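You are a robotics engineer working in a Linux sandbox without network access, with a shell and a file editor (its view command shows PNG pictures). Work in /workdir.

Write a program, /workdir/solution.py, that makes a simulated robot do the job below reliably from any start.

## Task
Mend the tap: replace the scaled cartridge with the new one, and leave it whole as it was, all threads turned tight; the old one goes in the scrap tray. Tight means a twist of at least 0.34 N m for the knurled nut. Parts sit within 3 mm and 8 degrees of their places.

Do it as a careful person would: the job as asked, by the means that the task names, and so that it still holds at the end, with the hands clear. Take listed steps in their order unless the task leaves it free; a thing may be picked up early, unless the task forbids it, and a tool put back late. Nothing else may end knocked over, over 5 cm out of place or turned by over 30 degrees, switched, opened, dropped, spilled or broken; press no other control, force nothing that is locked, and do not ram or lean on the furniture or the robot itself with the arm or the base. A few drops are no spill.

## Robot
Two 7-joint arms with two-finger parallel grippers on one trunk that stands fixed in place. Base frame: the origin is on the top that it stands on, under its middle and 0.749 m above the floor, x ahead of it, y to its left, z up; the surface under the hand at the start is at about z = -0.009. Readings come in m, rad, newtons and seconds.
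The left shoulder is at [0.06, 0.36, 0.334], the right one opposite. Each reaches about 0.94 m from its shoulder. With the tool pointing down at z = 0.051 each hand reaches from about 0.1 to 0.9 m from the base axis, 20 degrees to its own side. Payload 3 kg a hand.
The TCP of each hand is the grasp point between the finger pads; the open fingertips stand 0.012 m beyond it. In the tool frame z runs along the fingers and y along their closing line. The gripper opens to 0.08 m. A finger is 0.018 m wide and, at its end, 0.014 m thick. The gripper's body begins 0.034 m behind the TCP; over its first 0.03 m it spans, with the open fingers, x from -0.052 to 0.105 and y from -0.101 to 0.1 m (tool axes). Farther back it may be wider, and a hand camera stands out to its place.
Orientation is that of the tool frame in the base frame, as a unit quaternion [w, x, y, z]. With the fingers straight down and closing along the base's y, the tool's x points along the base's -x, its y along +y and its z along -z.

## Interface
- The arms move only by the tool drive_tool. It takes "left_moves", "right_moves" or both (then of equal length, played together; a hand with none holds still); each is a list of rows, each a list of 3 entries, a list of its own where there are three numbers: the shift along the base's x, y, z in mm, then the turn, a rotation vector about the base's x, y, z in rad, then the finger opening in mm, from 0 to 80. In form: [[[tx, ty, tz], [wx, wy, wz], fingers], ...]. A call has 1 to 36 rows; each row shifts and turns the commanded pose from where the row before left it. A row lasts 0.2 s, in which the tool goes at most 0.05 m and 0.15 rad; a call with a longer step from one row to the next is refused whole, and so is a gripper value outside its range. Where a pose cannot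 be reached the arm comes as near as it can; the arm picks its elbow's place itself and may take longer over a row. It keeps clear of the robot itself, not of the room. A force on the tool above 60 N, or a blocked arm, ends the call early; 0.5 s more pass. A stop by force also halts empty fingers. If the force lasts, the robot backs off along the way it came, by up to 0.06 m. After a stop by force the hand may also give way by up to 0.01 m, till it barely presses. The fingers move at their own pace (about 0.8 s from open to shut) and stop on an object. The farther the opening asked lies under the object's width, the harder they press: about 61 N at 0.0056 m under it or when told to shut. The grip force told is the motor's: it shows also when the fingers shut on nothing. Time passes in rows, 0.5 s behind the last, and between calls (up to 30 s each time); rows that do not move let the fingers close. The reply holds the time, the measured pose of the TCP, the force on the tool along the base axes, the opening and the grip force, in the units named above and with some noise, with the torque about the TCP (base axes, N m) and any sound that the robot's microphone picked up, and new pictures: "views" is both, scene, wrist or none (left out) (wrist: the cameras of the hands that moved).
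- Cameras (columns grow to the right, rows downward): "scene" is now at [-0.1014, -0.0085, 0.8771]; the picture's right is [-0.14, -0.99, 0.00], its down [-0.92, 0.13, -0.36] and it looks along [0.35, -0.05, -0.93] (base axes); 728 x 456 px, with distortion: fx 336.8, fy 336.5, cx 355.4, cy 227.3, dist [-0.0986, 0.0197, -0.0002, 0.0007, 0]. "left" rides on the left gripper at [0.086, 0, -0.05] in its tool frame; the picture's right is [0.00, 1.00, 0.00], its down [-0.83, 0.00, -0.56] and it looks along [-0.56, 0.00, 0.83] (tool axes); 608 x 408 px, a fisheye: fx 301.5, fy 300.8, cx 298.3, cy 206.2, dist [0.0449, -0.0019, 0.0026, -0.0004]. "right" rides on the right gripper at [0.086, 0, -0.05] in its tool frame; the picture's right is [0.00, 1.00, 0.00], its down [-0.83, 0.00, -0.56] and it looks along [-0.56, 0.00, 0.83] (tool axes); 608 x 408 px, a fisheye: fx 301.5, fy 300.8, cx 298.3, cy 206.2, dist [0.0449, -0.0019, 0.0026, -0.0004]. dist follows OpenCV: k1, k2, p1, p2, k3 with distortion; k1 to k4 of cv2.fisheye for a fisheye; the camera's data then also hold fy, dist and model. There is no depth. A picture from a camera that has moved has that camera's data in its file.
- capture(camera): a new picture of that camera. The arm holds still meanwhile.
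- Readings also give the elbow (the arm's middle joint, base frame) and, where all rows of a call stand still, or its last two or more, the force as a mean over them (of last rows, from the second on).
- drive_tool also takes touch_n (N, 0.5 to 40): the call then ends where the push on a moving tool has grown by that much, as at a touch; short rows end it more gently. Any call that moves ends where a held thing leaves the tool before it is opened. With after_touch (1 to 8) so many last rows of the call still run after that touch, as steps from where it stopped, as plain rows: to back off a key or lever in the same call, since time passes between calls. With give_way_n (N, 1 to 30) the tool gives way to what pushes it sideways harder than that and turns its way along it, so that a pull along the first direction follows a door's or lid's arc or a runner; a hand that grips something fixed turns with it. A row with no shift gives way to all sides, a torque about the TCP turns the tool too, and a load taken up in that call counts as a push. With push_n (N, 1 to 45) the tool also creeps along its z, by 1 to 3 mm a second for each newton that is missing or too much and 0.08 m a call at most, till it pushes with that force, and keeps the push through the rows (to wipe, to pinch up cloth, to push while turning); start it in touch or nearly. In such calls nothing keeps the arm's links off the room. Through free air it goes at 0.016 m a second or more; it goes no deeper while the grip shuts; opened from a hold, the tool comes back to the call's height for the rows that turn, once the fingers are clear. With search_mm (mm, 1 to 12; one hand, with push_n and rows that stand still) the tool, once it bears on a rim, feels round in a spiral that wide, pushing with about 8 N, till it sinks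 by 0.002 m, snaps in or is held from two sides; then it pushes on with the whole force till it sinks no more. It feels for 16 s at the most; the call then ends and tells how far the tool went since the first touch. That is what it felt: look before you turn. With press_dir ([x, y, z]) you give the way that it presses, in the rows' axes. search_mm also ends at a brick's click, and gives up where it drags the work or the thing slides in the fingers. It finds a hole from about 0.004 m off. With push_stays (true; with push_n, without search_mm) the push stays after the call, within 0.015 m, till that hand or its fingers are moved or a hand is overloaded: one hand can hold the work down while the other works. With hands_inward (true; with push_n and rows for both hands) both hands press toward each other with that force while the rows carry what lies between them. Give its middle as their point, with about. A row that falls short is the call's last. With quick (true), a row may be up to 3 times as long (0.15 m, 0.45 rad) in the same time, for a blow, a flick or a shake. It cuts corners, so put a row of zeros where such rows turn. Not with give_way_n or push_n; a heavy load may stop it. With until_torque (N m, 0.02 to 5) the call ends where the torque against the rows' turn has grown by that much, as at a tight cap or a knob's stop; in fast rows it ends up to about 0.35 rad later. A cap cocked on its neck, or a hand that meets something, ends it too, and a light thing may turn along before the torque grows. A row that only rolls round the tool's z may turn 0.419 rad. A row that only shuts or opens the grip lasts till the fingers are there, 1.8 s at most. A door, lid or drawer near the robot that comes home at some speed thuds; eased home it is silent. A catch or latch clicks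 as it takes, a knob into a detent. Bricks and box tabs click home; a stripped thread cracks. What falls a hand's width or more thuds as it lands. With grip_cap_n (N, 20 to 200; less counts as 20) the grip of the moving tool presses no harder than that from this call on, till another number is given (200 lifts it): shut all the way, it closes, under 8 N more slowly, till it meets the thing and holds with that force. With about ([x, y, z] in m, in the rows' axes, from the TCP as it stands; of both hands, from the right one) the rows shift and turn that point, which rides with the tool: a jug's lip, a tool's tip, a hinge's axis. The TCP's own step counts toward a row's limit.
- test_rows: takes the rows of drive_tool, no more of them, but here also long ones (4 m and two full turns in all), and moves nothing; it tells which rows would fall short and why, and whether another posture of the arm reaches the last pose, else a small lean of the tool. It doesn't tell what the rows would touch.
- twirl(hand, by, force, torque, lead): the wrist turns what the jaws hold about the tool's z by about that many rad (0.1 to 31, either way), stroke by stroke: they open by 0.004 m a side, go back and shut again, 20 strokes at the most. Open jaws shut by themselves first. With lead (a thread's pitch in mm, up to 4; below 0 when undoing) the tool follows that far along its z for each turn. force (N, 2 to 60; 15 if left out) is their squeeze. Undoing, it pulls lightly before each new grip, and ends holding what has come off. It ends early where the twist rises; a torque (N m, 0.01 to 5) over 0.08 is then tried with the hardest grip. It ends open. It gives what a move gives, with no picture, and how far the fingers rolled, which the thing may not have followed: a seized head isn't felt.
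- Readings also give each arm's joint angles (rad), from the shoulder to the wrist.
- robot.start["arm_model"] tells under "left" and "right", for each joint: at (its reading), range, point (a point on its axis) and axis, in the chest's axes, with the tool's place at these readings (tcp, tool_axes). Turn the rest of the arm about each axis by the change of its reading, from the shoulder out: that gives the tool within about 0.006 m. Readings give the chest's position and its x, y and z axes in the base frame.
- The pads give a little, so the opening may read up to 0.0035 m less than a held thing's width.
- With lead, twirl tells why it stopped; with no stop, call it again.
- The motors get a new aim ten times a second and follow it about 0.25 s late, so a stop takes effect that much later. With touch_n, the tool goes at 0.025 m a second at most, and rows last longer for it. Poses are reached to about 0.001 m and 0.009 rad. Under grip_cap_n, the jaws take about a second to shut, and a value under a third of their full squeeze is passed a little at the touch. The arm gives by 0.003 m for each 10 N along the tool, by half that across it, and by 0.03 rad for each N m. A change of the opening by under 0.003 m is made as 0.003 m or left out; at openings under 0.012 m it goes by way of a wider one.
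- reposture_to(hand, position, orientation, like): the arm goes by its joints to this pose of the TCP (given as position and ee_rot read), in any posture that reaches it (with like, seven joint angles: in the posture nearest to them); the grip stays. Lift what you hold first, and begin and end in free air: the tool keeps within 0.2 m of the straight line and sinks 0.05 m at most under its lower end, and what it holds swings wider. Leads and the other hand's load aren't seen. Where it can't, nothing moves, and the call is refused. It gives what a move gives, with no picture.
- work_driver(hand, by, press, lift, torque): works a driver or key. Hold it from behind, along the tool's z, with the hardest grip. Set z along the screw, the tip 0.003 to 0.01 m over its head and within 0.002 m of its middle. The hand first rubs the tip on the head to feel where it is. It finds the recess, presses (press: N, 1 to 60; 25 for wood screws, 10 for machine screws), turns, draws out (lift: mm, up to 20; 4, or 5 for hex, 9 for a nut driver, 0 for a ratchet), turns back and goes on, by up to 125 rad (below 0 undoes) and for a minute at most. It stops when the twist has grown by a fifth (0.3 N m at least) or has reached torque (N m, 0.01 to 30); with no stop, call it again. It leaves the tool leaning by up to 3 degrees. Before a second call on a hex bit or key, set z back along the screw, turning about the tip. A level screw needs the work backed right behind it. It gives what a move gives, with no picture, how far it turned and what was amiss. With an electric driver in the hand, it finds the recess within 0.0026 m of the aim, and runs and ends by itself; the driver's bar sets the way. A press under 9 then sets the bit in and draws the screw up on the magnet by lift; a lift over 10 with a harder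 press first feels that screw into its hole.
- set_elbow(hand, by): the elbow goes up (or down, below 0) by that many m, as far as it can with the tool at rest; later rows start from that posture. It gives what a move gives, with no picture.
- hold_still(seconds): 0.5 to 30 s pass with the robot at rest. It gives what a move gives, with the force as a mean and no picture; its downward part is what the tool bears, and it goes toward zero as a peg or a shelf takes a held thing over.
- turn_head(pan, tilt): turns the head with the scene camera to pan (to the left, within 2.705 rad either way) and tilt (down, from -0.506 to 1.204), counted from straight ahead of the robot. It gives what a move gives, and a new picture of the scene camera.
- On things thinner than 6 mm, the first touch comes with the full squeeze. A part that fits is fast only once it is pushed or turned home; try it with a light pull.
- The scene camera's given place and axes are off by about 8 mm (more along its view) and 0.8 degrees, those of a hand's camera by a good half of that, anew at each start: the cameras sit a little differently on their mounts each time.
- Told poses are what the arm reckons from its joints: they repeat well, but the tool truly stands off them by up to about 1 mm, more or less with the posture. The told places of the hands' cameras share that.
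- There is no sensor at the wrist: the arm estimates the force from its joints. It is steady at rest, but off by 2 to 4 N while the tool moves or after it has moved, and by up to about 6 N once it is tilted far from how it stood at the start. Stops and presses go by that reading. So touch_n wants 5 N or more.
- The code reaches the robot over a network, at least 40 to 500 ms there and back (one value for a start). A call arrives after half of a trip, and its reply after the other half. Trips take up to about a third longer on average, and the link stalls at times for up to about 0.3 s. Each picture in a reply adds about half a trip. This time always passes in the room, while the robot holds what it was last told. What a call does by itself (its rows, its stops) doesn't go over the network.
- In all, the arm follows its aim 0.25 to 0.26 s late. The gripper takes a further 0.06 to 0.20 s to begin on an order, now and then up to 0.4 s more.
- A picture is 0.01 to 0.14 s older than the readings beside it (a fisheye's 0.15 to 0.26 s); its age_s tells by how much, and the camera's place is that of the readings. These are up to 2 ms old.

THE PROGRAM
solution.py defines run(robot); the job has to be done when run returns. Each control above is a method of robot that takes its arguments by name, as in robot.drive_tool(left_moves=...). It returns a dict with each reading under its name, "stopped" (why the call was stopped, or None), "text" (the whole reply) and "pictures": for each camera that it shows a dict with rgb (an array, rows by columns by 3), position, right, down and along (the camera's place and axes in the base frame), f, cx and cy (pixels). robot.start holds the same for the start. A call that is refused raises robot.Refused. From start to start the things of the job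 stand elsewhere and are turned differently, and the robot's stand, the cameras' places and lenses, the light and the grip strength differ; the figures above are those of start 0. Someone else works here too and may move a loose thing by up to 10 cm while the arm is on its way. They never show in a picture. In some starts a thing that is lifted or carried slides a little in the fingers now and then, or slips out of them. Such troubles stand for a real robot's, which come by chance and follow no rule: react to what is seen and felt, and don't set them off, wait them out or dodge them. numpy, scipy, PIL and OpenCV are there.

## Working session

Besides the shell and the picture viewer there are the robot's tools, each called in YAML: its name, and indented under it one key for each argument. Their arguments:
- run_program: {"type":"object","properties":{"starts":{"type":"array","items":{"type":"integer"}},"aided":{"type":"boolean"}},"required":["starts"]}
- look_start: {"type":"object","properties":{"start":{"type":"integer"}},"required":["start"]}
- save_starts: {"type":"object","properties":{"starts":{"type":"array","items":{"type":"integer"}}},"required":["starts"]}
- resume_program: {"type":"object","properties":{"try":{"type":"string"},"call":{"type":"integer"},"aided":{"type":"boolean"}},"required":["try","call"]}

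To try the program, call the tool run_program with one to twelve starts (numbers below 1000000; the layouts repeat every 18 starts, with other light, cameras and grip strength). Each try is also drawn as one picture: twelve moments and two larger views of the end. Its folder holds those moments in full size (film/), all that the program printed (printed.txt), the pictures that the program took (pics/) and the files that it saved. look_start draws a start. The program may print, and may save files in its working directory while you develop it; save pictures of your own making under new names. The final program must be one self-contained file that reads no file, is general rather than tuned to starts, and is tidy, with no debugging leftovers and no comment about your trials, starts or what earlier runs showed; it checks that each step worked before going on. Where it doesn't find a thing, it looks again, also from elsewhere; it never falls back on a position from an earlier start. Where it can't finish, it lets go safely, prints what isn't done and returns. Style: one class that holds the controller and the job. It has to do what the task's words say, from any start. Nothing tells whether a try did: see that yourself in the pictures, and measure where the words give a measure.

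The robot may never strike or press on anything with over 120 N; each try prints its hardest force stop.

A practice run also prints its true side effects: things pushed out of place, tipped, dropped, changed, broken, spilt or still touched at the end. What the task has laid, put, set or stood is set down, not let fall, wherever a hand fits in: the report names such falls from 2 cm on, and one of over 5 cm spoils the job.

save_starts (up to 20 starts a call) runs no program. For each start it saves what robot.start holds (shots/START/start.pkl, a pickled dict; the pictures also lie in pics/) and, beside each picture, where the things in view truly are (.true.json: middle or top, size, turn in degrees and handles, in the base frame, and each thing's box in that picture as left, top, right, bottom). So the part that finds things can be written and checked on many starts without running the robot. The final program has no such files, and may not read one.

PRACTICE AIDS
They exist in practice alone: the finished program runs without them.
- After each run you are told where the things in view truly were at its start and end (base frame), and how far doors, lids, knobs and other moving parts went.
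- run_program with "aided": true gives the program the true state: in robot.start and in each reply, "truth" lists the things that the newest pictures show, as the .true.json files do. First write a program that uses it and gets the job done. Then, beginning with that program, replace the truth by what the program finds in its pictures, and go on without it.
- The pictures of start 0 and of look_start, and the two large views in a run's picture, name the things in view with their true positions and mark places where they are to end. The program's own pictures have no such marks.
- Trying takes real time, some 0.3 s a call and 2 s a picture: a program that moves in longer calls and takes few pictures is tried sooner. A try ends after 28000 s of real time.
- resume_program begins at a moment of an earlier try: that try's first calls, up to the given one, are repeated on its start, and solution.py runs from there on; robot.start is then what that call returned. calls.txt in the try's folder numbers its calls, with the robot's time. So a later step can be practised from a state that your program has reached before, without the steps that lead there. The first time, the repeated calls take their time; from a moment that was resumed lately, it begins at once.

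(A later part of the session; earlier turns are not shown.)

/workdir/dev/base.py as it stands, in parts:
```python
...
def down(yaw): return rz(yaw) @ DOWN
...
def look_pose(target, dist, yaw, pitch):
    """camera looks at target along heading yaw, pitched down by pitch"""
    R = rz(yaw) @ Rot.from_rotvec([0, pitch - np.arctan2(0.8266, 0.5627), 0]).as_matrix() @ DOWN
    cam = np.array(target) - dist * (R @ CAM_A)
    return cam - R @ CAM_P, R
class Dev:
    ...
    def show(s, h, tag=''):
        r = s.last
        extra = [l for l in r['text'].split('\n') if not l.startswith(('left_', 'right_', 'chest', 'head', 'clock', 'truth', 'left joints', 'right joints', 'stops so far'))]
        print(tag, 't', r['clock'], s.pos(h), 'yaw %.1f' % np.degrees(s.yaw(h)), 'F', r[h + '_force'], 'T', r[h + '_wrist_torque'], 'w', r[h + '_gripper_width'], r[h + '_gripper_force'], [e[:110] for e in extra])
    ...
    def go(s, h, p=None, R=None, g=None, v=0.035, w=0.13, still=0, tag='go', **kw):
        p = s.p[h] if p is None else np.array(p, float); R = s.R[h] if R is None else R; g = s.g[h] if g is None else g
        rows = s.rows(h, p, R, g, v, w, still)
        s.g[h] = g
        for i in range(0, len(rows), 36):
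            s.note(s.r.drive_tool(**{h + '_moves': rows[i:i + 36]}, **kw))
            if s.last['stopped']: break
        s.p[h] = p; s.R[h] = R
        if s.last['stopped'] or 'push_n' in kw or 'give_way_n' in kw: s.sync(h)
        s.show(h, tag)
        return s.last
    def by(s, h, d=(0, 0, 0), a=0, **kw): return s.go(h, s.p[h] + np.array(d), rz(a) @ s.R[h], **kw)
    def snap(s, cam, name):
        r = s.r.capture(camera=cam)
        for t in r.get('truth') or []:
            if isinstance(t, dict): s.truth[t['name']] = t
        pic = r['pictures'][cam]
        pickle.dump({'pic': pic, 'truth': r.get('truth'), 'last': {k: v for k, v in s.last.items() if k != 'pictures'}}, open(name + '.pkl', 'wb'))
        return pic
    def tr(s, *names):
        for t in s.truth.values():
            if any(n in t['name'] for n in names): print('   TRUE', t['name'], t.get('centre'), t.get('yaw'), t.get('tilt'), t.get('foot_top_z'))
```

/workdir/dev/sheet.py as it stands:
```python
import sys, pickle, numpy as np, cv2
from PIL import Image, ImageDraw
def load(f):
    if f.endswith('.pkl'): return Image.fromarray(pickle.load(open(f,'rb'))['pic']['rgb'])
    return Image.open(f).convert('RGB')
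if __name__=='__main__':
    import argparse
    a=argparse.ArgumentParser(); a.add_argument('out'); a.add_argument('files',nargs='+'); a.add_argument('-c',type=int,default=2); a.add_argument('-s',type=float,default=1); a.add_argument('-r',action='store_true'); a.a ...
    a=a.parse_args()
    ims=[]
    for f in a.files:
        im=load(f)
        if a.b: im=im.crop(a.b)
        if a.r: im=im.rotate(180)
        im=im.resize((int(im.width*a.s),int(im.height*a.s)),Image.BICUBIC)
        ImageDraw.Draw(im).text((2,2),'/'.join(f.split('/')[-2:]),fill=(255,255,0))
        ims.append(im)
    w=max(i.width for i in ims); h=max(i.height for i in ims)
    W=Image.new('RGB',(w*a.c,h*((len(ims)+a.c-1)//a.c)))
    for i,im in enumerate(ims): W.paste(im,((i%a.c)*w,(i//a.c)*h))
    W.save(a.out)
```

resume_program:
  try: "006_start1"
  call: 104
  aided: true

```text
start 1: the program ran to its end; ended at 342 s after 53 calls; force stops 1, the hardest at 73 N; side effects: mt nut on the floor; picture: runs/007_start1/film.png
truly, at the start (base frame, m): new cartridge middle [0.193, 0.189, 0.029], turned 167.0 degrees; tap lever middle [0.263, 0.049, 0.147], turned -99.0 degrees; dome cover middle [0.269, 0.082, 0.106], turned -99.0 degrees; scrap top [0.203, -0.19, -0.005], turned -98.0 degrees; mixer tap leaflet middle [0.597, 0.141, 0.121], turned -86.0 degrees
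truly, at the end (base frame, m): new cartridge middle [0.193, 0.189, 0.029], turned 167.0 degrees; scald stop ring middle [0.401, 0.049, -0.005], turned -100.0 degrees; tap lever middle [0.396, 0.217, 0.008], turned -99.0 degrees; dome cover middle [0.335, 0.32, 0.013], turned -98.0 degrees; scaled cartridge middle [0.268, 0.083, 0.112], turned -98.0 degrees; scrap top [0.203, -0.19, -0.005], turned -98.0 degrees; scrap tray middle [0.203, -0.19, 0.004], turned -98.0 degrees; mixer tap leaflet middle [0.597, 0.141, 0.121], turned -86.0 degrees
[0.08, -0.1, -0.13] w 0.0 38.5 []
   TRUE scaled cartridge [0.268, 0.082, 0.112] -99.0 0 [0.073, 0.15]
go t 320.8 [ 0.1537 -0.1502  0.2351] yaw -99.7 F [0.2, 0.1, -1.2] T [0.1, -0.07, -0.03] w 0.0 38.0 []
go t 322.4 [ 0.1544 -0.1494  0.1104] yaw -99.5 F [0.6, 0.2, -0.6] T [0.06, -0.03, -0.02] w 0.0 38.6 []
go t 325.0 [ 0.1545 -0.1496  0.0847] yaw -99.5 F [0.1, 0.4, -0.4] T [-0.04, -0.06, -0.11] w 0.0 38.3 []
go t 326.4 [ 0.1544 -0.1496  0.0847] yaw -99.5 F [0.0, 0.3, -0.4] T [-0.05, -0.06, -0.13] w 0.0399 0.0 []
go t 328.1 [ 0.1553 -0.1496  0.2351] yaw -99.5 F [-0.1, 0.1, -2.0] T [-0.07, -0.03, -0.02] w 0.0399 0.1 []
go t 330.7 [0.2204 0.1231 0.2348] yaw -99.5 F [1.1, -0.9, -1.1] T [0.16, -0.08, -0.03] w 0.0799 0.1 []
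go t 332.1 [0.2208 0.1227 0.1509] yaw -99.4 F [-0.1, 0.3, -1.1] T [0.07, -0.13, -0.08] w 0.0799 0.2 []
go t 334.1 [0.217  0.0988 0.1535] yaw -95.4 F [0.9, 4.7, -0.5] T [0.11, 0.05, 0.18] w 0.0799 0.1 ['stopped in row 2 (left hand): the force on the tool passed its limit at 73 N (the readings are from after the ']
go t 337.8 [0.2682 0.0828 0.1158] yaw -9.9 F [0.2, 0.6, -1.2] T [0.02, 0.03, -0.02] w 0.0799 0.1 []
go t 341.6 [0.2683 0.0828 0.1509] yaw -100.1 F [0.1, 0.2, -2.8] T [0.0, -0.09, -0.03] w 0.0799 0.0 []
{'name': 'new cartridge', 'centre': [0.193, 0.189, 0.029], 'size': [0.034, 0.039, 0.077], 'yaw': 167.0, 'tilt': 0, 'foot_top_z': [-0.009, 0.068]}
{'name': 'scald stop ring', 'centre': [0.401, 0.049, -0.005], 'size': [0.033, 0.033, 0.009], 'yaw': -100.0, 'tilt': 0, 'foot_top_z': [-0.009, -0.001]}
{'name': 'tap lever', 'centre': [0.396, 0.217, 0.008], 'size': [0.11, 0.043, 0.035], 'yaw': -99.0, 'tilt': 0, 'foot_top_z': [-0.009, 0.025]}
{'name': 'knurled nut', 'centre': [0.674, -0.559, -0.726], 'size': [0.046, 0.046, 0.027], 'yaw': -134.0, 'tilt': 90, 'foot_top_z': [-0.756, -0.695]}
{'name': 'dome cover', 'centre': [0.335, 0.32, 0.013], 'size': [0.052, 0.052, 0.045], 'yaw': -98.0, 'tilt': 0, 'foot_top_z': [-0.009, 0.036]}
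{'name': 'scaled cartridge', 'centre': [0.268, 0.083, 0.112], 'size': [0.034, 0.039, 0.077], 'yaw': -98.0, 'tilt': 0, 'foot_top_z': [0.073, 0.15]}
{'name': 'scrap', 'top': [0.203, -0.19, -0.005], 'size': [0.115, 0.089], 'yaw': -98.0}
{'name': 'scrap tray', 'centre': [0.203, -0.19, 0.004], 'size': [0.12, 0.095, 0.027], 'yaw': -98.0, 'tilt': 0, 'foot_top_z': [-0.009, 0.018]}
{'name': 'mixer tap leaflet', 'centre': [0.597, 0.141, 0.121], 'size': [0.413, 0.189, 0.261], 'yaw': -86.0, 'tilt': 0, 'foot_top_z': [-0.009, 0.252]}
```

```bash
cd /workdir; grep -E "^(twirl|pull|palm|turn|   TRUE)" runs/007_start1/printed.txt | cut -c1-250 | head -42;  python3 dev/sheet.py pics/a.png runs/007_start1/a[013456789].pkl -r -s 1.3 -c 3 -b 120 0 480 380; tail -1 runs/007_start1/calls.txt
```

```text
twirl t 192.8 [0.2684 0.0835 0.1184] yaw -52.1 F [0.8, 0.8, -1.2] T [0.08, 0.09, -0.18] w 0.07 0.2 ['fingers rolled: -3.142', 'strokes: 3']
   TRUE knurled nut [0.269, 0.082, 0.102] 128.0 0 [0.089, 0.116]
   TRUE scaled cartridge [0.269, 0.082, 0.112] -99.0 0 [0.073, 0.15]
twirl t 218.2 [0.2676 0.0837 0.1191] yaw -51.7 F [-0.8, -0.1, -0.3] T [0.1, -0.14, -0.06] w 0.07 0.0 ['fingers rolled: -3.142', 'strokes: 3']
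   TRUE knurled nut [0.269, 0.082, 0.103] -52.0 0 [0.089, 0.116]
   TRUE scaled cartridge [0.269, 0.082, 0.112] -99.0 0 [0.073, 0.15]
twirl t 243.5 [0.2679 0.0832 0.1195] yaw -51.4 F [0.7, 0.0, -0.3] T [0.07, -0.14, -0.08] w 0.07 0.0 ['fingers rolled: -3.142', 'strokes: 3']
   TRUE knurled nut [0.269, 0.082, 0.104] 128.0 0 [0.09, 0.117]
   TRUE scaled cartridge [0.269, 0.082, 0.112] -99.0 0 [0.073, 0.15]
twirl t 267.5 [0.2676 0.0834 0.1199] yaw -50.8 F [-0.3, 0.0, -0.1] T [0.01, -0.05, -0.04] w 0.07 0.0 ['fingers rolled: -3.142', 'strokes: 3']
   TRUE knurled nut [0.269, 0.083, 0.104] -51.0 0 [0.091, 0.118]
   TRUE scaled cartridge [0.269, 0.082, 0.112] -99.0 0 [0.073, 0.15]
twirl t 277.2 [0.2675 0.0822 0.1257] yaw 89.0 F [0.6, 0.4, -2.9] T [-0.1, 0.02, -0.13] w 0.0459 28.2 ['fingers rolled: -2.443', 'strokes: 2', 'stopped: it has come off its thread and is still held']
   TRUE knurled nut [0.268, 0.082, 0.111] 89.0 4 [0.095, 0.126]
   TRUE scaled cartridge [0.268, 0.083, 0.112] -99.0 0 [0.073, 0.15]
   TRUE knurled nut [0.267, 0.082, 0.12] 89.0 4 [0.105, 0.136]
   TRUE scaled cartridge [0.268, 0.083, 0.112] -99.0 0 [0.073, 0.15]
   TRUE knurled nut [0.269, 0.082, 0.185] 89.0 4 [0.17, 0.201]
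   TRUE scaled cartridge [0.268, 0.083, 0.112] -99.0 0 [0.073, 0.15]
   TRUE knurled nut [0.644, -0.556, 0.014] 69.0 90 [-0.018, 0.047]
pull t 307.3 [0.2211 0.1231 0.1754] yaw -99.5 F [0.4, -0.1, -1.3] T [0.15, 0.0, -0.07] w 0.0 38.3 []
pull t 308.7 [0.2207 0.1231 0.1772] yaw -99.5 F [-0.1, -0.3, -1.2] T [0.1, -0.02, -0.07] w 0.0 38.7 []
pull t 310.1 [0.221  0.123  0.1792] yaw -99.5 F [0.0, 0.4, -1.4] T [-0.02, -0.06, -0.2] w 0.0 38.8 []
pull t 311.5 [0.2208 0.123  0.181 ] yaw -99.5 F [0.9, 0.1, -1.9] T [-0.01, 0.04, -0.04] w 0.0 38.5 []
pull t 312.9 [0.2207 0.1232 0.1831] yaw -99.5 F [0.2, 0.4, -1.9] T [0.04, -0.08, -0.11] w 0.0 38.5 []
pull t 314.2 [0.2209 0.1229 0.1851] yaw -99.5 F [0.6, 1.1, -1.4] T [-0.14, 0.02, -0.09] w 0.0 38.5 []
pull t 315.6 [0.221  0.1231 0.1869] yaw -99.5 F [-0.1, 0.6, -1.0] T [0.07, -0.02, -0.09] w 0.0 38.7 []
   TRUE scaled cartridge [0.268, 0.082, 0.112] -99.0 0 [0.073, 0.15]
157 341.6 s drive_tool
```

View /workdir/pics/a.png

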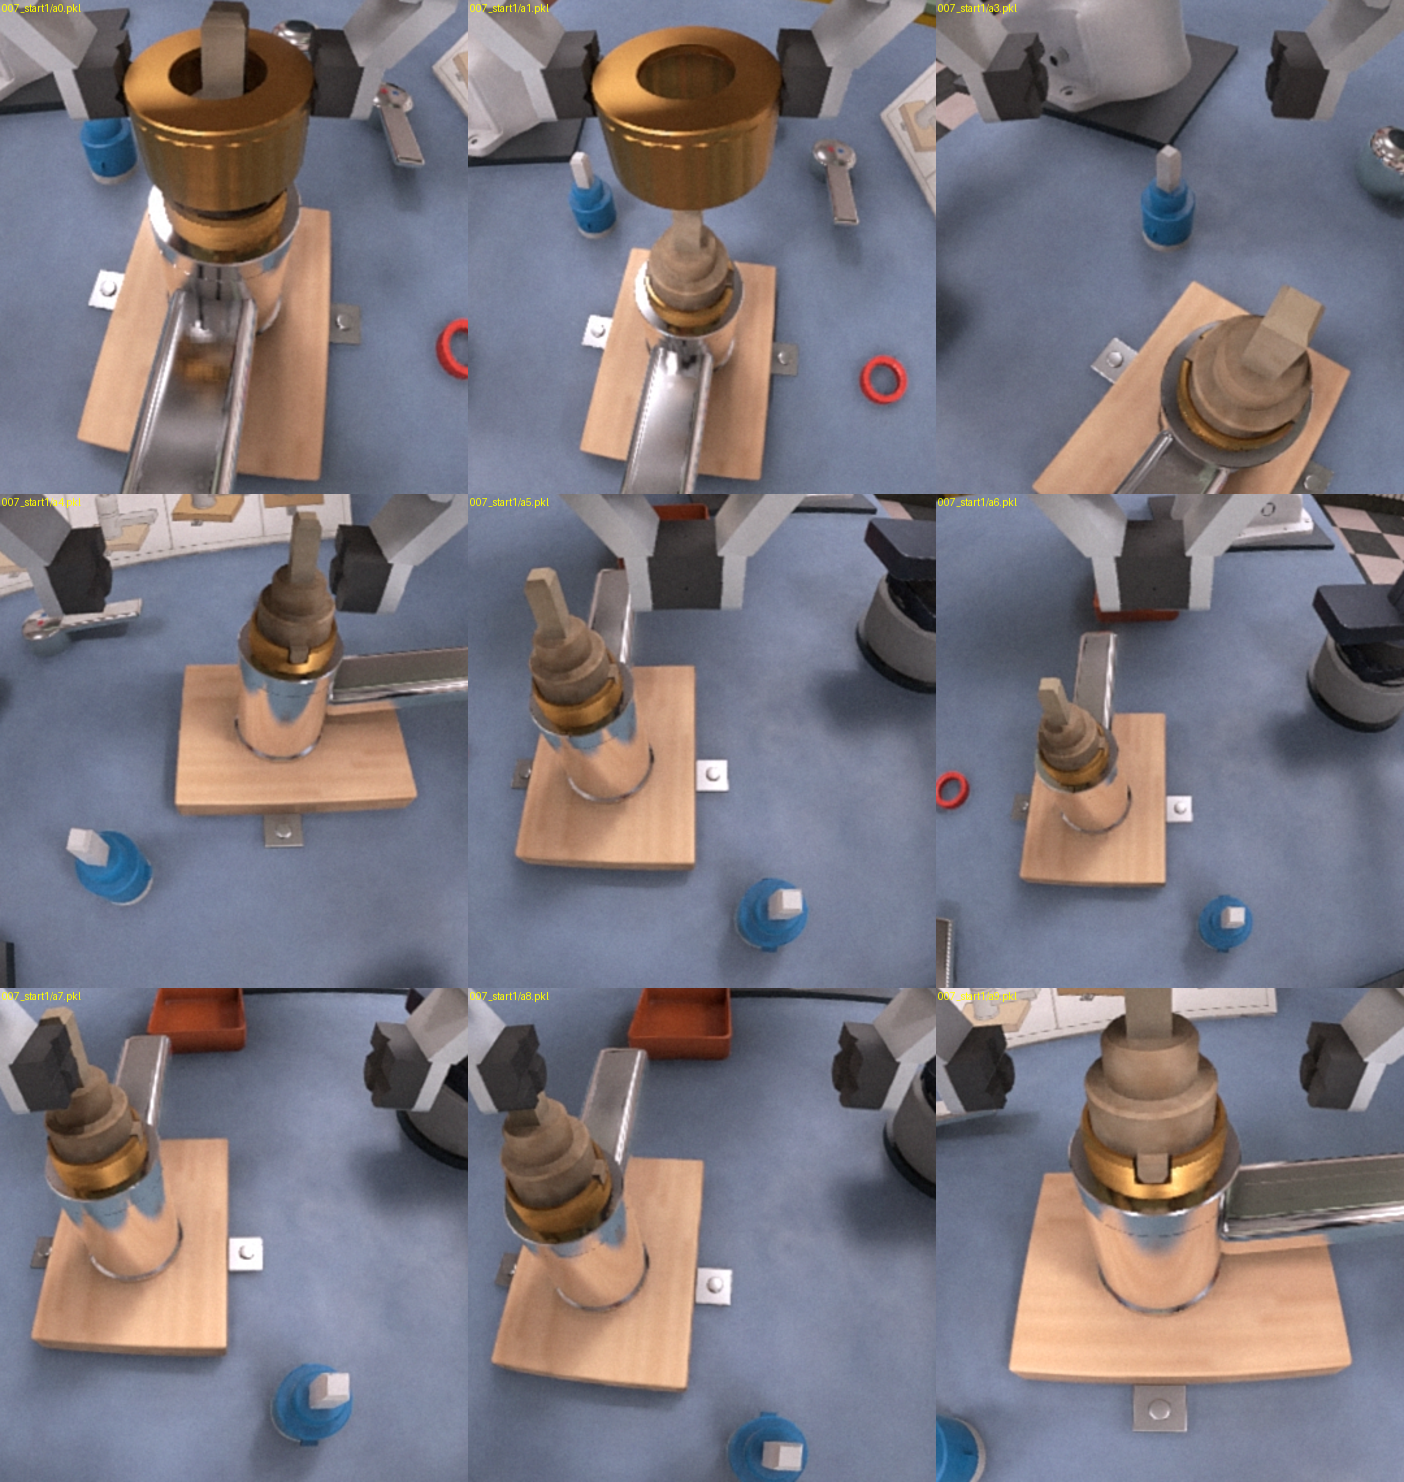

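```bash
cd /workdir; grep -E "^(go)" runs/007_start1/printed.txt | cut -c1-230 | head -12; sed -n '105,122p' runs/007_start1/calls.txt | tr '\n' ';'
```

```text
go t 169.4 [0.2694 0.082  0.118 ] yaw -52.9 F [0.6, 0.5, -0.4] T [0.01, 0.05, -0.11] w 0.07 0.0 []
go t 278.8 [0.267  0.0821 0.136 ] yaw 89.0 F [-0.6, -1.2, -2.2] T [0.21, -0.08, -0.16] w 0.0459 49.4 []
go t 282.6 [0.2685 0.0823 0.2   ] yaw 89.0 F [0.3, 0.3, -2.8] T [0.07, 0.0, -0.11] w 0.0459 49.0 []
go t 284.8 [0.2898 0.0654 0.2004] yaw 115.8 F [-0.3, 0.1, -2.1] T [-0.03, -0.01, -0.1] w 0.0459 48.9 ["left hand out of reach, approached as far as the arm can: row 5 (row 5: the arm would meet the robot's body; s"]
go t 286.0 [0.2906 0.0651 0.1723] yaw 115.8 F [2.0, -2.5, 13.5] T [0.22, 0.26, 0.12] w 0.0459 49.6 ["left hand out of reach, approached as far as the arm can: row 2 (row 2: the arm would meet the robot's body; s"]
go t 287.4 [0.291  0.0644 0.1689] yaw 115.8 F [-0.2, 0.4, -1.0] T [0.01, -0.1, -0.03] w 0.0459 49.1 ['stopped in row 3 (left hand): the force on the tool changed by as much as was asked; the commanded pose now li']
go t 288.6 [0.291  0.0643 0.1691] yaw 115.8 F [-0.2, 0.4, -0.1] T [0.0, -0.1, -0.02] w 0.065 0.0 ['heard: thud']
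go t 289.6 [0.2909 0.064  0.1992] yaw 115.8 F [0.0, 0.1, -1.3] T [0.08, -0.06, -0.09] w 0.065 0.0 []
go t 291.0 [0.2908 0.0638 0.1994] yaw 115.8 F [0.3, 0.1, -0.8] T [0.06, 0.01, -0.11] w 0.065 0.1 ["left hand out of reach, approached as far as the arm can: row 1 (row 1: the arm would meet the robot's body; s", 'heard: thud']
go t 292.4 [0.219  0.1219 0.2   ] yaw 115.8 F [0.0, 1.5, -1.2] T [-0.01, 0.01, 0.05] w 0.0601 0.0 ['left hand out of reach, approached as far as the arm can: row 3 (row 3: joint 2, 7 at its end (1 is at the sho']
go t 293.6 [0.2208 0.1228 0.1652] yaw 115.3 F [-0.2, -0.6, -0.9] T [0.07, -0.03, -0.07] w 0.0601 0.0 ['left hand out of reach, approached as far as the arm can: row 2 (row 2: joint 2, 7 at its end (1 is at the sho']
go t 298.4 [0.2212 0.1235 0.1652] yaw -9.8 F [0.0, -0.1, -0.4] T [0.04, -0.12, -0.15] w 0.0601 0.0 []
105 169.4 s drive_tool;106 192.8 s twirl;107 193.1 s capture;108 218.2 s twirl;109 218.5 s capture;110 243.5 s twirl;111 243.8 s capture;112 267.5 s twirl;113 267.8 s capture;114 277.2 s twirl;115 277.4 s capture;116 278.8 s drive_tool;117 279.1 s capture;118 282.6 s drive_tool;119 282.8 s capture;120 284.8 s drive_tool;121 286.0 s drive_tool;122 287.4 s drive_tool;
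```

```bash
cd /workdir
python3 - <<'EOF'
s=open('dev/base.py').read()
s=s.replace("""        s.show(h, tag)
        return s.last""","""        s.show(h, tag)
        if 'out of reach' in s.last['text']:
            print(s.last['text']); raise RuntimeError('reach')
        return s.last""")
open('dev/base.py','w').write(s)
EOF
cat > dev/e6.py <<'EOF'
def run(robot):
    d = Dev(robot); h = 'left'; d.g[h] = 0
    tap = np.array([0.2686, 0.0825]); yaw = np.radians(-99)
    d.go(h, R=down(0)); d.go(h, R=down(yaw))
    d.go(h, [0.40, -0.02, 0.2], down(yaw))
    d.go(h, [0.40, -0.02, 0.035])
    d.go(h, [0.40, -0.02, 0.0], touch_n=6, v=0.003)
    d.go(h, g=65); d.by(h, [0, 0, 0.03]); d.snap(h, 'a2'); d.tr('nut')
    d.go(h, [0.40, -0.02, 0.2])
    d.go(h, [tap[0], tap[1], 0.2], g=60)
    d.go(h, [tap[0], tap[1], 0.13]); d.snap(h, 'a3')
    d.go(h, [tap[0], tap[1], 0.138], g=30)
    d.go(h, g=0, still=2); d.snap(h, 'a5')
    for i in range(4):
        d.by(h, [0, 0, 0.002], still=2, tag='pull')
    d.go(h, [tap[0], tap[1], 0.2]); d.snap(h, 'a6'); d.tr('scaled')
    d.go(h, [0.203, -0.19, 0.2]); d.go(h, [0.203, -0.19, 0.075]); d.go(h, [0.203, -0.19, 0.05], touch_n=6, v=0.003)
    d.go(h, g=40); d.go(h, [0.203, -0.19, 0.2])
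    d.go(h, [tap[0], tap[1], 0.2], g=80)
    d.go(h, [tap[0], tap[1], 0.11]); d.snap(h, 'a7')
    d.go(h, [tap[0] - 0.009, tap[1] - 0.06, 0.11]); d.snap(h, 'a8')
    d.go(h, [tap[0], tap[1], 0.11], down(yaw + 1.57)); d.snap(h, 'a9')
    d.go(h, [tap[0], tap[1], 0.15], down(yaw))
    c = np.array([0.193, 0.189])
    for k, y in enumerate((-103, -13, 32)):
        y = np.radians(y); u = np.array([np.cos(y), np.sin(y)])
        d.go(h, [*(c + 0.0 * u), 0.09], down(y)); d.snap(h, 'b%d' % (2 * k))
        d.go(h, [*(c + 0.06 * u), 0.11], down(y)); d.snap(h, 'b%d' % (2 * k + 1))
        print(d.last['left_joint angles'])
    d.go(h, [tap[0], tap[1], 0.15], down(yaw))
    print(robot.test_rows(left_moves=[[[-150, 100, -80], [0, 0, 0], 80]]))
    for t in d.truth.values(): print(t)
EOF
cat dev/base.py dev/e6.py > solution.py
```

```text
(no output)
```

resume_program:
  try: "007_start1"
  call: 119
  aided: true

```text
start 1: the program crashed; ended at 342 s after 35 calls; force stops 0; side effects: none; picture: runs/008_start1/film.png
truly, at the start (base frame, m): new cartridge middle [0.193, 0.189, 0.029], turned 167.0 degrees; tap lever middle [0.263, 0.049, 0.147], turned -99.0 degrees; dome cover middle [0.269, 0.082, 0.106], turned -99.0 degrees; scrap top [0.203, -0.19, -0.005], turned -98.0 degrees; mixer tap leaflet middle [0.597, 0.141, 0.121], turned -86.0 degrees
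truly, at the end (base frame, m): new cartridge middle [0.193, 0.189, 0.029], turned 167.0 degrees; scald stop ring middle [0.401, 0.049, -0.005], turned -100.0 degrees; tap lever middle [0.396, 0.217, 0.008], turned -99.0 degrees; knurled nut middle [0.401, -0.021, 0.004], turned -99.0 degrees; dome cover middle [0.335, 0.32, 0.013], turned -98.0 degrees; scaled cartridge middle [0.204, -0.19, 0.033], turned -99.0 degrees; scrap top [0.203, -0.19, -0.005], turned -98.0 degrees; scrap tray middle [0.203, -0.19, 0.004], turned -98.0 degrees; mixer tap leaflet middle [0.597, 0.141, 0.121], turned -86.0 degrees
.0597] yaw -99.1 F [0.2, 0.5, -0.7] T [0.02, -0.02, 0.03] w 0.0396 0.2 []
go t 326.2 [ 0.2024 -0.1904  0.2   ] yaw -99.1 F [0.6, 0.0, -1.5] T [0.11, -0.04, -0.07] w 0.0396 0.0 []
go t 328.8 [0.2685 0.083  0.1994] yaw -99.1 F [0.7, 0.2, -1.3] T [0.1, -0.02, -0.12] w 0.0795 0.0 []
go t 330.2 [0.2691 0.0829 0.1099] yaw -99.1 F [0.1, 0.2, -0.9] T [0.09, -0.14, -0.11] w 0.0795 0.1 []
go t 331.8 [0.2599 0.0225 0.1099] yaw -99.0 F [0.0, 0.3, -1.2] T [-0.08, 0.0, -0.09] w 0.0795 0.1 []
go t 335.7 [0.2691 0.0827 0.1095] yaw -8.4 F [-0.4, 0.3, -0.7] T [-0.03, -0.21, -0.03] w 0.0795 0.0 []
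go t 339.5 [0.2688 0.0821 0.1501] yaw -98.9 F [-0.5, 0.7, -1.3] T [-0.03, -0.2, -0.14] w 0.0795 0.0 []
go t 342.1 [0.2176 0.1542 0.1092] yaw -101.4 F [0.3, 1.1, -0.9] T [0.02, -0.04, -0.06] w 0.0795 0.1 ['left hand out of reach, approached as far as the arm can: row 4 (row 4: joint 4 at its end (1 is at the should']
clock: 342.1
left_position: [0.2176, 0.1542, 0.1092]
left_ee_rot: [0.001, 0.774, 0.634, 0.003]
left_force: [0.3, 1.1, -0.9]
left_wrist_torque: [0.02, -0.04, -0.06]
left_gripper_width: 0.0795
left_gripper_force: 0.1
left_joint angles: [-0.072, -1.134, 1.539, 3.033, 1.487, 1.134, -1.721]
left_elbow: [-0.219, 0.2569, 0.47]
left hand out of reach, approached as far as the arm can: row 4 (row 4: joint 4 at its end (1 is at the shoulder); short by 0.018 m and 0.0 rad)
right_position: [0.4499, -0.4001, 0.3989]
right_ee_rot: [0.001, 0.0, 1.0, 0.0]
right_force: [0.3, -1.7, -0.5]
right_wrist_torque: [0.13, 0.05, 0.08]
right_gripper_width: 0.0799
right_gripper_force: 0.1
right_joint angles: [0.182, -0.541, -0.239, 2.414, -0.129, 1.257, 0.014]
right_elbow: [-0.0292, -0.3961, 0.646]
left joints allow a turn about the tool's z of: [1.92, -3.665]
chest position: [0.0, -0.0001, 0.334]
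chest axes: [[1.0, 0.0001, 0.0], [-0.0001, 1.0, 0.0], [0.0, 0.0, 1.0]]
head pan, tilt: [0.168, 1.178]
stops so far: 1, the hardest at 61 N
Traceback (most recent call last):
  File "solution.py", line 91, in run
    d.go(h, [*(c + 0.0 * u), 0.09], down(y)); d.snap(h, 'b%d' % (2 * k))
    ~~~~^^^^^^^^^^^^^^^^^^^^^^^^^^^^^^^^^^^^
  File "solution.py", line 52, in go
    print(s.last['text']); raise RuntimeError('reach')
                           ^^^^^^^^^^^^^^^^^^^^^^^^^^^
RuntimeError: reach
```

```bash
cd /workdir; grep -E "^(twirl|pull|palm|turn|   TRUE)" runs/008_start1/printed.txt | cut -c1-250 | head -42;  python3 dev/sheet.py pics/a.png runs/008_start1/a[25789].pkl runs/008_start1/b[0-3].pkl -r -s 1.4 -c 3 -b 150 60 450 408; tail -1 runs/008_start1/calls.txt
```

```text
   TRUE knurled nut [0.401, -0.021, 0.004] -99.0 0 [-0.009, 0.018]
pull t 310.4 [0.269  0.0827 0.1397] yaw -98.8 F [-0.2, 0.1, -1.9] T [0.04, -0.01, -0.09] w 0.0096 49.9 []
pull t 311.8 [0.2688 0.0828 0.142 ] yaw -98.8 F [-0.5, -1.1, -1.8] T [0.19, -0.06, -0.13] w 0.0096 50.0 []
pull t 313.2 [0.2689 0.0827 0.1438] yaw -98.8 F [-0.6, -1.0, -1.4] T [0.3, -0.11, -0.01] w 0.0096 50.3 []
pull t 314.6 [0.2687 0.083  0.1459] yaw -98.8 F [-0.4, -0.5, -1.4] T [0.15, -0.08, 0.0] w 0.0096 50.3 []
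   TRUE scaled cartridge [0.269, 0.082, 0.174] -99.0 0 [0.135, 0.213]
154 342.1 s drive_toolTraceback (most recent call last):
  File "/workdir/dev/sheet.py", line 12, in <module>
    im=load(f)
  File "/workdir/dev/sheet.py", line 4, in load
    if f.endswith('.pkl'): return Image.fromarray(pickle.load(open(f,'rb'))['pic']['rgb'])
                                                              ~~~~^^^^^^^^
FileNotFoundError: [Errno 2] No such file or directory: 'runs/008_start1/b[0-3].pkl'
```

View /workdir/pics/a.png

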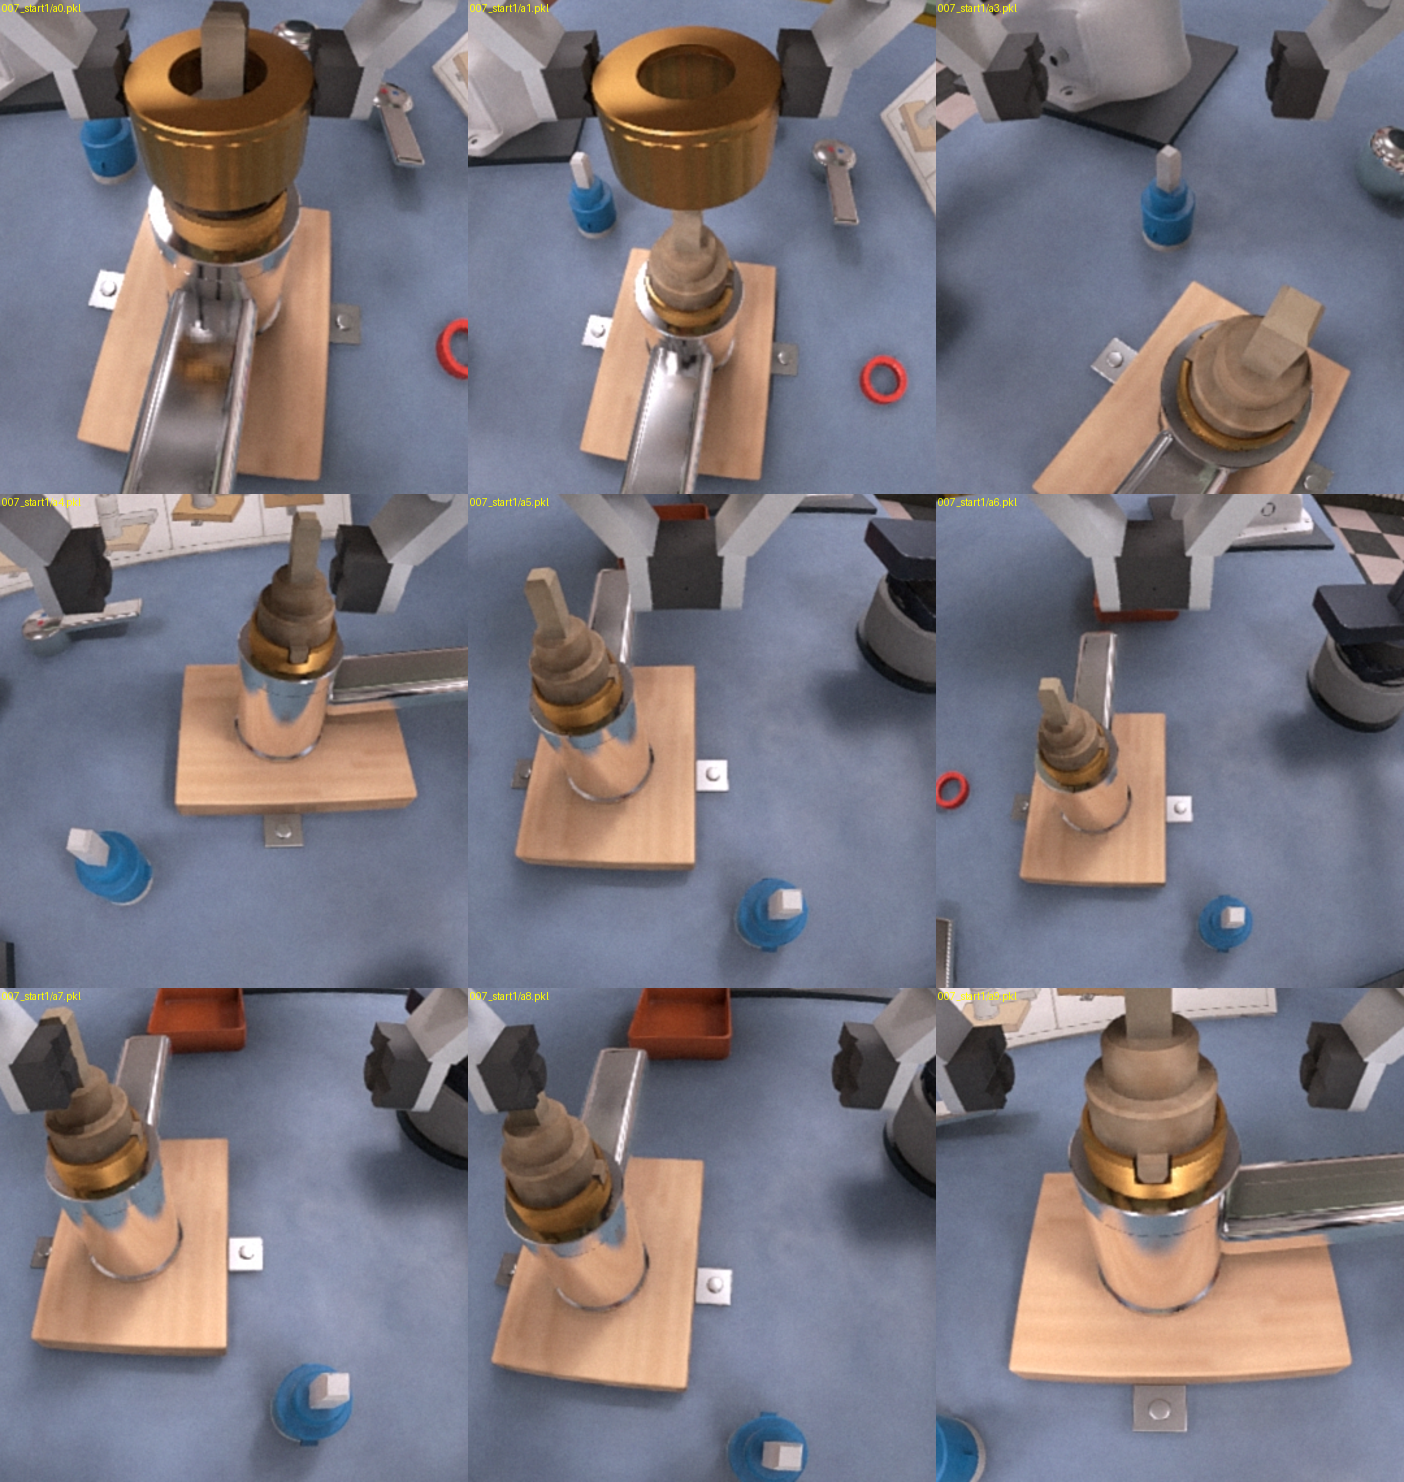

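```bash
cd /workdir; python3 dev/sheet.py pics/a.png runs/008_start1/a[235789].pkl -r -s 1.4 -c 3 -b 150 60 450 408
```

```text
(no output)
```

View /workdir/pics/a.png

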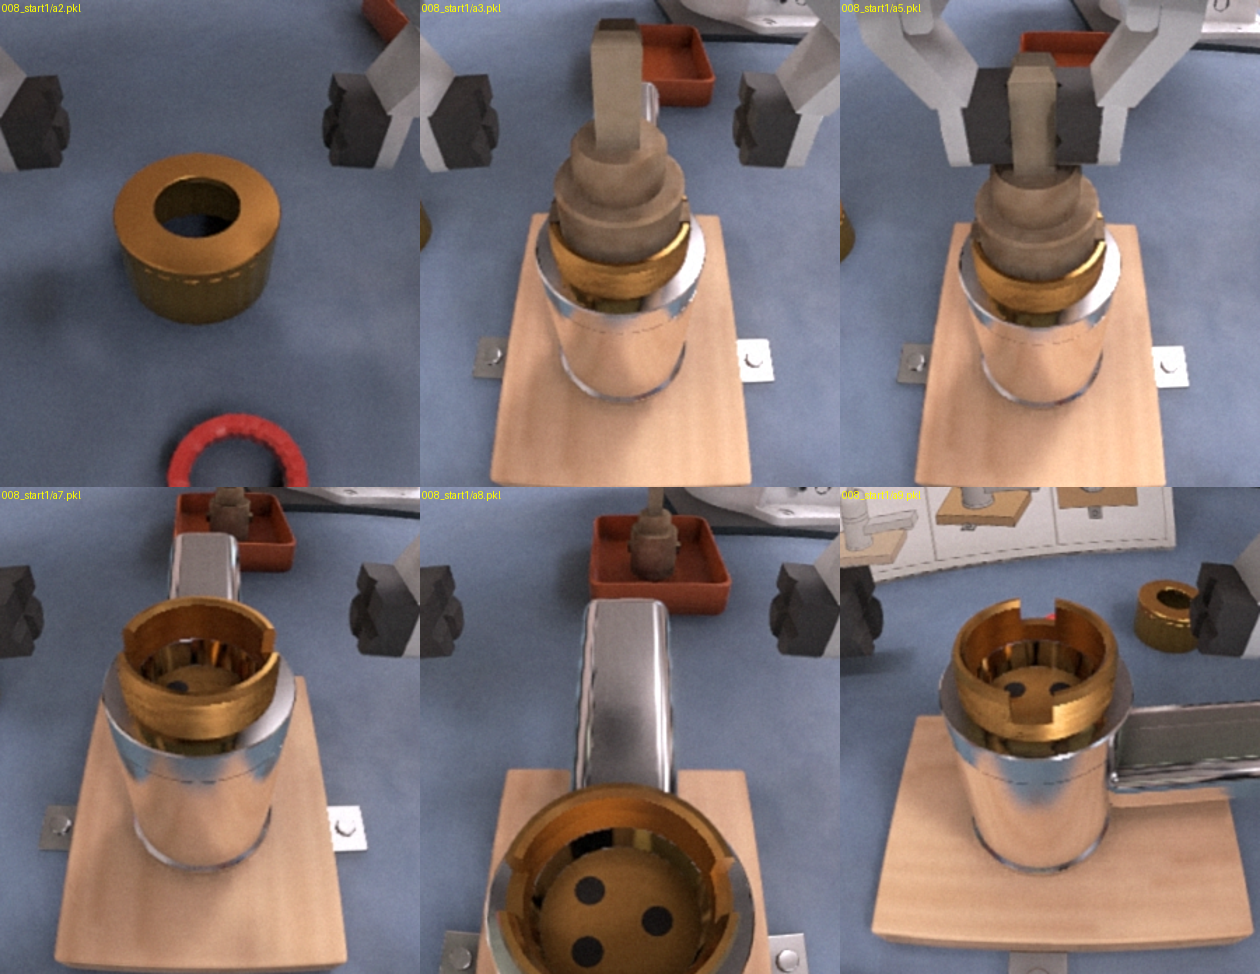

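```bash
cd /workdir
cat > dev/e7.py <<'EOF'
def run(robot):
    d = Dev(robot); h = 'right'
    d.go('left', [0.35, 0.65, 0.4])
    d.go(h, [0.3, 0.0, 0.3], down(np.radians(60)))
    for c in ((0.085, 0.171), (0.105, 0.221), (0.112, 0.085), (0.149, 0.172), (0.324, 0.289), (0.087, -0.159), (0.284, -0.26), (0.167, -0.11), (0.03, 0.16)):
        for y in (-45, 0, 45, 90, 135, 180):
            rows = [[[0, 0, 0], [0, 0, float(np.radians(y - 60))], 40], [[(c[0] - 0.3) * 1000, c[1] * 1000, -100], [0, 0, 0], 40], [[0, 0, -145], [0, 0, 0], 40]]
            r = robot.test_rows(right_moves=rows)
            if y == -45 and c[0] == 0.085: print(r)
            print(c, y, r['text'][:400].replace('\n', ' | '))
    c = np.array([0.193, 0.189])
    d.go(h, [*c, 0.3], down(np.radians(-13)))
    for k, y in enumerate((-13, 32, 77, 122, 167)):
        y = np.radians(y); u = np.array([np.cos(y), np.sin(y)])
        d.go(h, [*(c + 0.0 * u), 0.14], down(y)); d.snap(h, 'b%d' % (k))
    y = np.radians(-13); u = np.array([np.cos(y), np.sin(y)])
    d.go(h, R=down(np.radians(77))); d.go(h, R=down(np.radians(-13))); d.go(h, R=down(np.radians(-58)))
    y = np.radians(-58); u = np.array([np.cos(y), np.sin(y)])
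    d.go(h, [*(c + 0.003 * u), 0.046], g=50); d.snap(h, 'b5'); d.tr('new')
    d.go(h, g=0, still=2, grip_cap_n=30); d.snap(h, 'b6'); d.tr('new')
    d.go(h, [*c, 0.3]); d.snap(h, 'x'); d.tr('new')
    d.go(h, [0.36, 0.0, 0.4], down(np.radians(0)))
    d.go(h, R=Rot.from_rotvec([np.radians(80), 0, 0]).as_matrix() @ down(0))
    p, R = look_pose([0.36, 0.05, 0.39], 0.14, np.radians(-90), np.radians(25))
    d.go('left', [0.42, 0.4, 0.45], down(np.radians(-90)))
    d.go('left', p, R); d.snap('left', 'b7'); d.snap('scene', 'b8'); d.tr('new')
EOF
cat dev/base.py dev/e7.py > solution.py
```

```text
(no output)
```

run_program:
  starts: [1]
  aided: true

```text
start 1: the program crashed; ended at 25 s after 57 calls; force stops 0; side effects: none; picture: runs/009_start1/film.png
truly, at the start (base frame, m): new cartridge middle [0.193, 0.189, 0.029], turned 167.0 degrees; tap lever middle [0.263, 0.049, 0.147], turned -99.0 degrees; dome cover middle [0.269, 0.082, 0.106], turned -99.0 degrees; scrap top [0.203, -0.19, -0.005], turned -98.0 degrees; mixer tap leaflet middle [0.597, 0.141, 0.121], turned -86.0 degrees
truly, at the end (base frame, m): new cartridge middle [0.193, 0.189, 0.029], turned 167.0 degrees; tap lever middle [0.263, 0.049, 0.147], turned -99.0 degrees; dome cover middle [0.269, 0.082, 0.106], turned -99.0 degrees; scrap top [0.203, -0.19, -0.005], turned -98.0 degrees

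(0.03, 0.16) 0 right hand would fall short: row 2, 3 (row 2: the arm would meet the other arm; short by 0.097 m and 0.0 rad; no clear posture reaches the last pose from here; it does with the tool turned by [0.192, 0.192, 0.0] rad about the base axes)
(0.03, 0.16) 45 every row is in reach
(0.03, 0.16) 90 every row is in reach
(0.03, 0.16) 135 right hand would fall short: row 2, 3 (row 2: the arm would meet the other arm; short by 0.051 m and 0.0 rad; another posture of the arm reaches the last pose)
(0.03, 0.16) 180 right hand would fall short: row 2, 3 (row 2: the arm would meet the other arm; short by 0.082 m and 0.0 rad; no clear posture reaches the last pose from here; it does with the tool turned by [0.367, 0.367, 0.0] rad about the base axes)
go t 24.6 [0.1974 0.1812 0.2993] yaw -9.9 F [0.3, -0.8, -1.4] T [0.25, -0.1, 0.11] w 0.0799 0.0 ['right hand out of reach, approached as far as the arm can: row 10 (row 10: the arm would meet the other arm; s']
clock: 24.6
left_position: [0.3497, 0.6497, 0.4006]
left_ee_rot: [0.001, 0.001, 1.0, 0.001]
left_force: [-0.4, -0.2, -0.9]
left_wrist_torque: [0.2, 0.05, -0.08]
left_gripper_width: 0.0799
left_gripper_force: 0.0
left_joint angles: [-0.304, -0.513, -0.41, 2.361, -0.208, 1.262, -0.602]
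left_elbow: [-0.0351, 0.3654, 0.6459]
right_position: [0.1974, 0.1812, 0.2993]
right_ee_rot: [0.0, 0.086, 0.996, 0.001]
right_force: [0.3, -0.8, -1.4]
right_wrist_torque: [0.25, -0.1, 0.11]
right_gripper_width: 0.0799
right_gripper_force: 0.0
right_joint angles: [0.747, 0.075, 0.585, 2.079, -0.049, 0.998, 1.531]
right_elbow: [0.097, -0.2638, 0.6442]
right hand out of reach, approached as far as the arm can: row 10 (row 10: the arm would meet the other arm; short by 0.01 m and 0.052 rad)
right joints allow a turn about the tool's z of: [0.0, -0.349]
chest position: [0.0, -0.0001, 0.334]
chest axes: [[1.0, 0.0001, 0.0], [-0.0001, 1.0, 0.0], [0.0, 0.0, 1.0]]
head pan, tilt: [0.168, 1.178]
Traceback (most recent call last):
  File "solution.py", line 76, in run
    d.go(h, [*c, 0.3], down(np.radians(-13)))
    ~~~~^^^^^^^^^^^^^^^^^^^^^^^^^^^^^^^^^^^^^
  File "solution.py", line 52, in go
    print(s.last['text']); raise RuntimeError('reach')
                           ^^^^^^^^^^^^^^^^^^^^^^^^^^^
RuntimeError: reach
```

```bash
cd /workdir; grep -E "^[({]" runs/009_start1/printed.txt | cut -c1-330 | head -14;  python3 dev/sheet.py pics/a.png runs/009_start1/b[0-7].pkl -r -s 2 -c 4 -b 210 110 400 380; tail -1 runs/009_start1/calls.txt
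```

```text
{'stopped': None, 'text': "right hand would fall short: row 2, 3 (row 2: the arm would meet the robot's body; short by 0.012 m and 0.0 rad; another posture of the arm reaches the last pose)", 'right hand would fall short': "row 2, 3 (row 2: the arm would meet the robot's body; short by 0.012 m and 0.0 rad; another posture of the
(0.085, 0.171) -45 right hand would fall short: row 2, 3 (row 2: the arm would meet the robot's body; short by 0.012 m and 0.0 rad; another posture of the arm reaches the last pose)
(0.085, 0.171) 0 right hand would fall short: row 2, 3 (row 2: the arm would meet the other arm; short by 0.065 m and 0.0 rad; no clear posture reaches the last pose from here; it does with the tool turned by [0.262, 0.0, 0.0] rad about the base axes)
(0.085, 0.171) 45 right hand would fall short: row 2, 3 (row 2: the arm would meet the other arm; short by 0.055 m and 0.0 rad; another posture of the arm reaches the last pose)
(0.085, 0.171) 90 right hand would fall short: row 2, 3 (row 2: the arm would meet the other arm; short by 0.011 m and 0.0 rad; another posture of the arm reaches the last pose)
(0.085, 0.171) 135 right hand would fall short: row 2, 3 (row 2: the arm would meet the other arm; short by 0.023 m and 0.0 rad; another posture of the arm reaches the last pose)
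(0.085, 0.171) 180 right hand would fall short: row 2, 3 (row 2: the arm would meet the other arm; short by 0.072 m and 0.0 rad; no clear posture reaches the last pose from here; it does with the tool turned by [0.262, 0.0, 0.0] rad about the base axes)
(0.105, 0.221) -45 right hand would fall short: row 2, 3 (row 2: the arm would meet the other arm; short by 0.104 m and 0.0 rad; no clear posture reaches the last pose from here)
(0.105, 0.221) 0 right hand would fall short: row 2, 3 (row 2: the arm would meet the other arm; short by 0.081 m and 0.0 rad; no clear posture reaches the last pose from here)
(0.105, 0.221) 45 right hand would fall short: row 2, 3 (row 2: the arm would meet the other arm; short by 0.115 m and 0.0 rad; no clear posture reaches the last pose from here)
(0.105, 0.221) 90 right hand would fall short: row 2, 3 (row 2: the arm would meet the other arm; short by 0.054 m and 0.0 rad; no clear posture reaches the last pose from here; it does with the tool turned by [0.262, 0.0, 0.0] rad about the base axes)
(0.105, 0.221) 135 right hand would fall short: row 2, 3 (row 2: the arm would meet the other arm; short by 0.056 m and 0.0 rad; no clear posture reaches the last pose from here; it does with the tool turned by [0.192, 0.192, 0.0] rad about the base axes)
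(0.105, 0.221) 180 right hand would fall short: row 2, 3 (row 2: the arm would meet the other arm; short by 0.096 m and 0.0 rad; no clear posture reaches the last pose from here)
(0.112, 0.085) -45 right hand would fall short: row 3 (row 3: the arm would meet the robot's body; short by 0.106 m and 0.0 rad; another posture of the arm reaches the last pose)
57 24.6 s drive_toolTraceback (most recent call last):
  File "/workdir/dev/sheet.py", line 12, in <module>
    im=load(f)
  File "/workdir/dev/sheet.py", line 4, in load
    if f.endswith('.pkl'): return Image.fromarray(pickle.load(open(f,'rb'))['pic']['rgb'])
                                                              ~~~~^^^^^^^^
FileNotFoundError: [Errno 2] No such file or directory: 'runs/009_start1/b[0-7].pkl'
```

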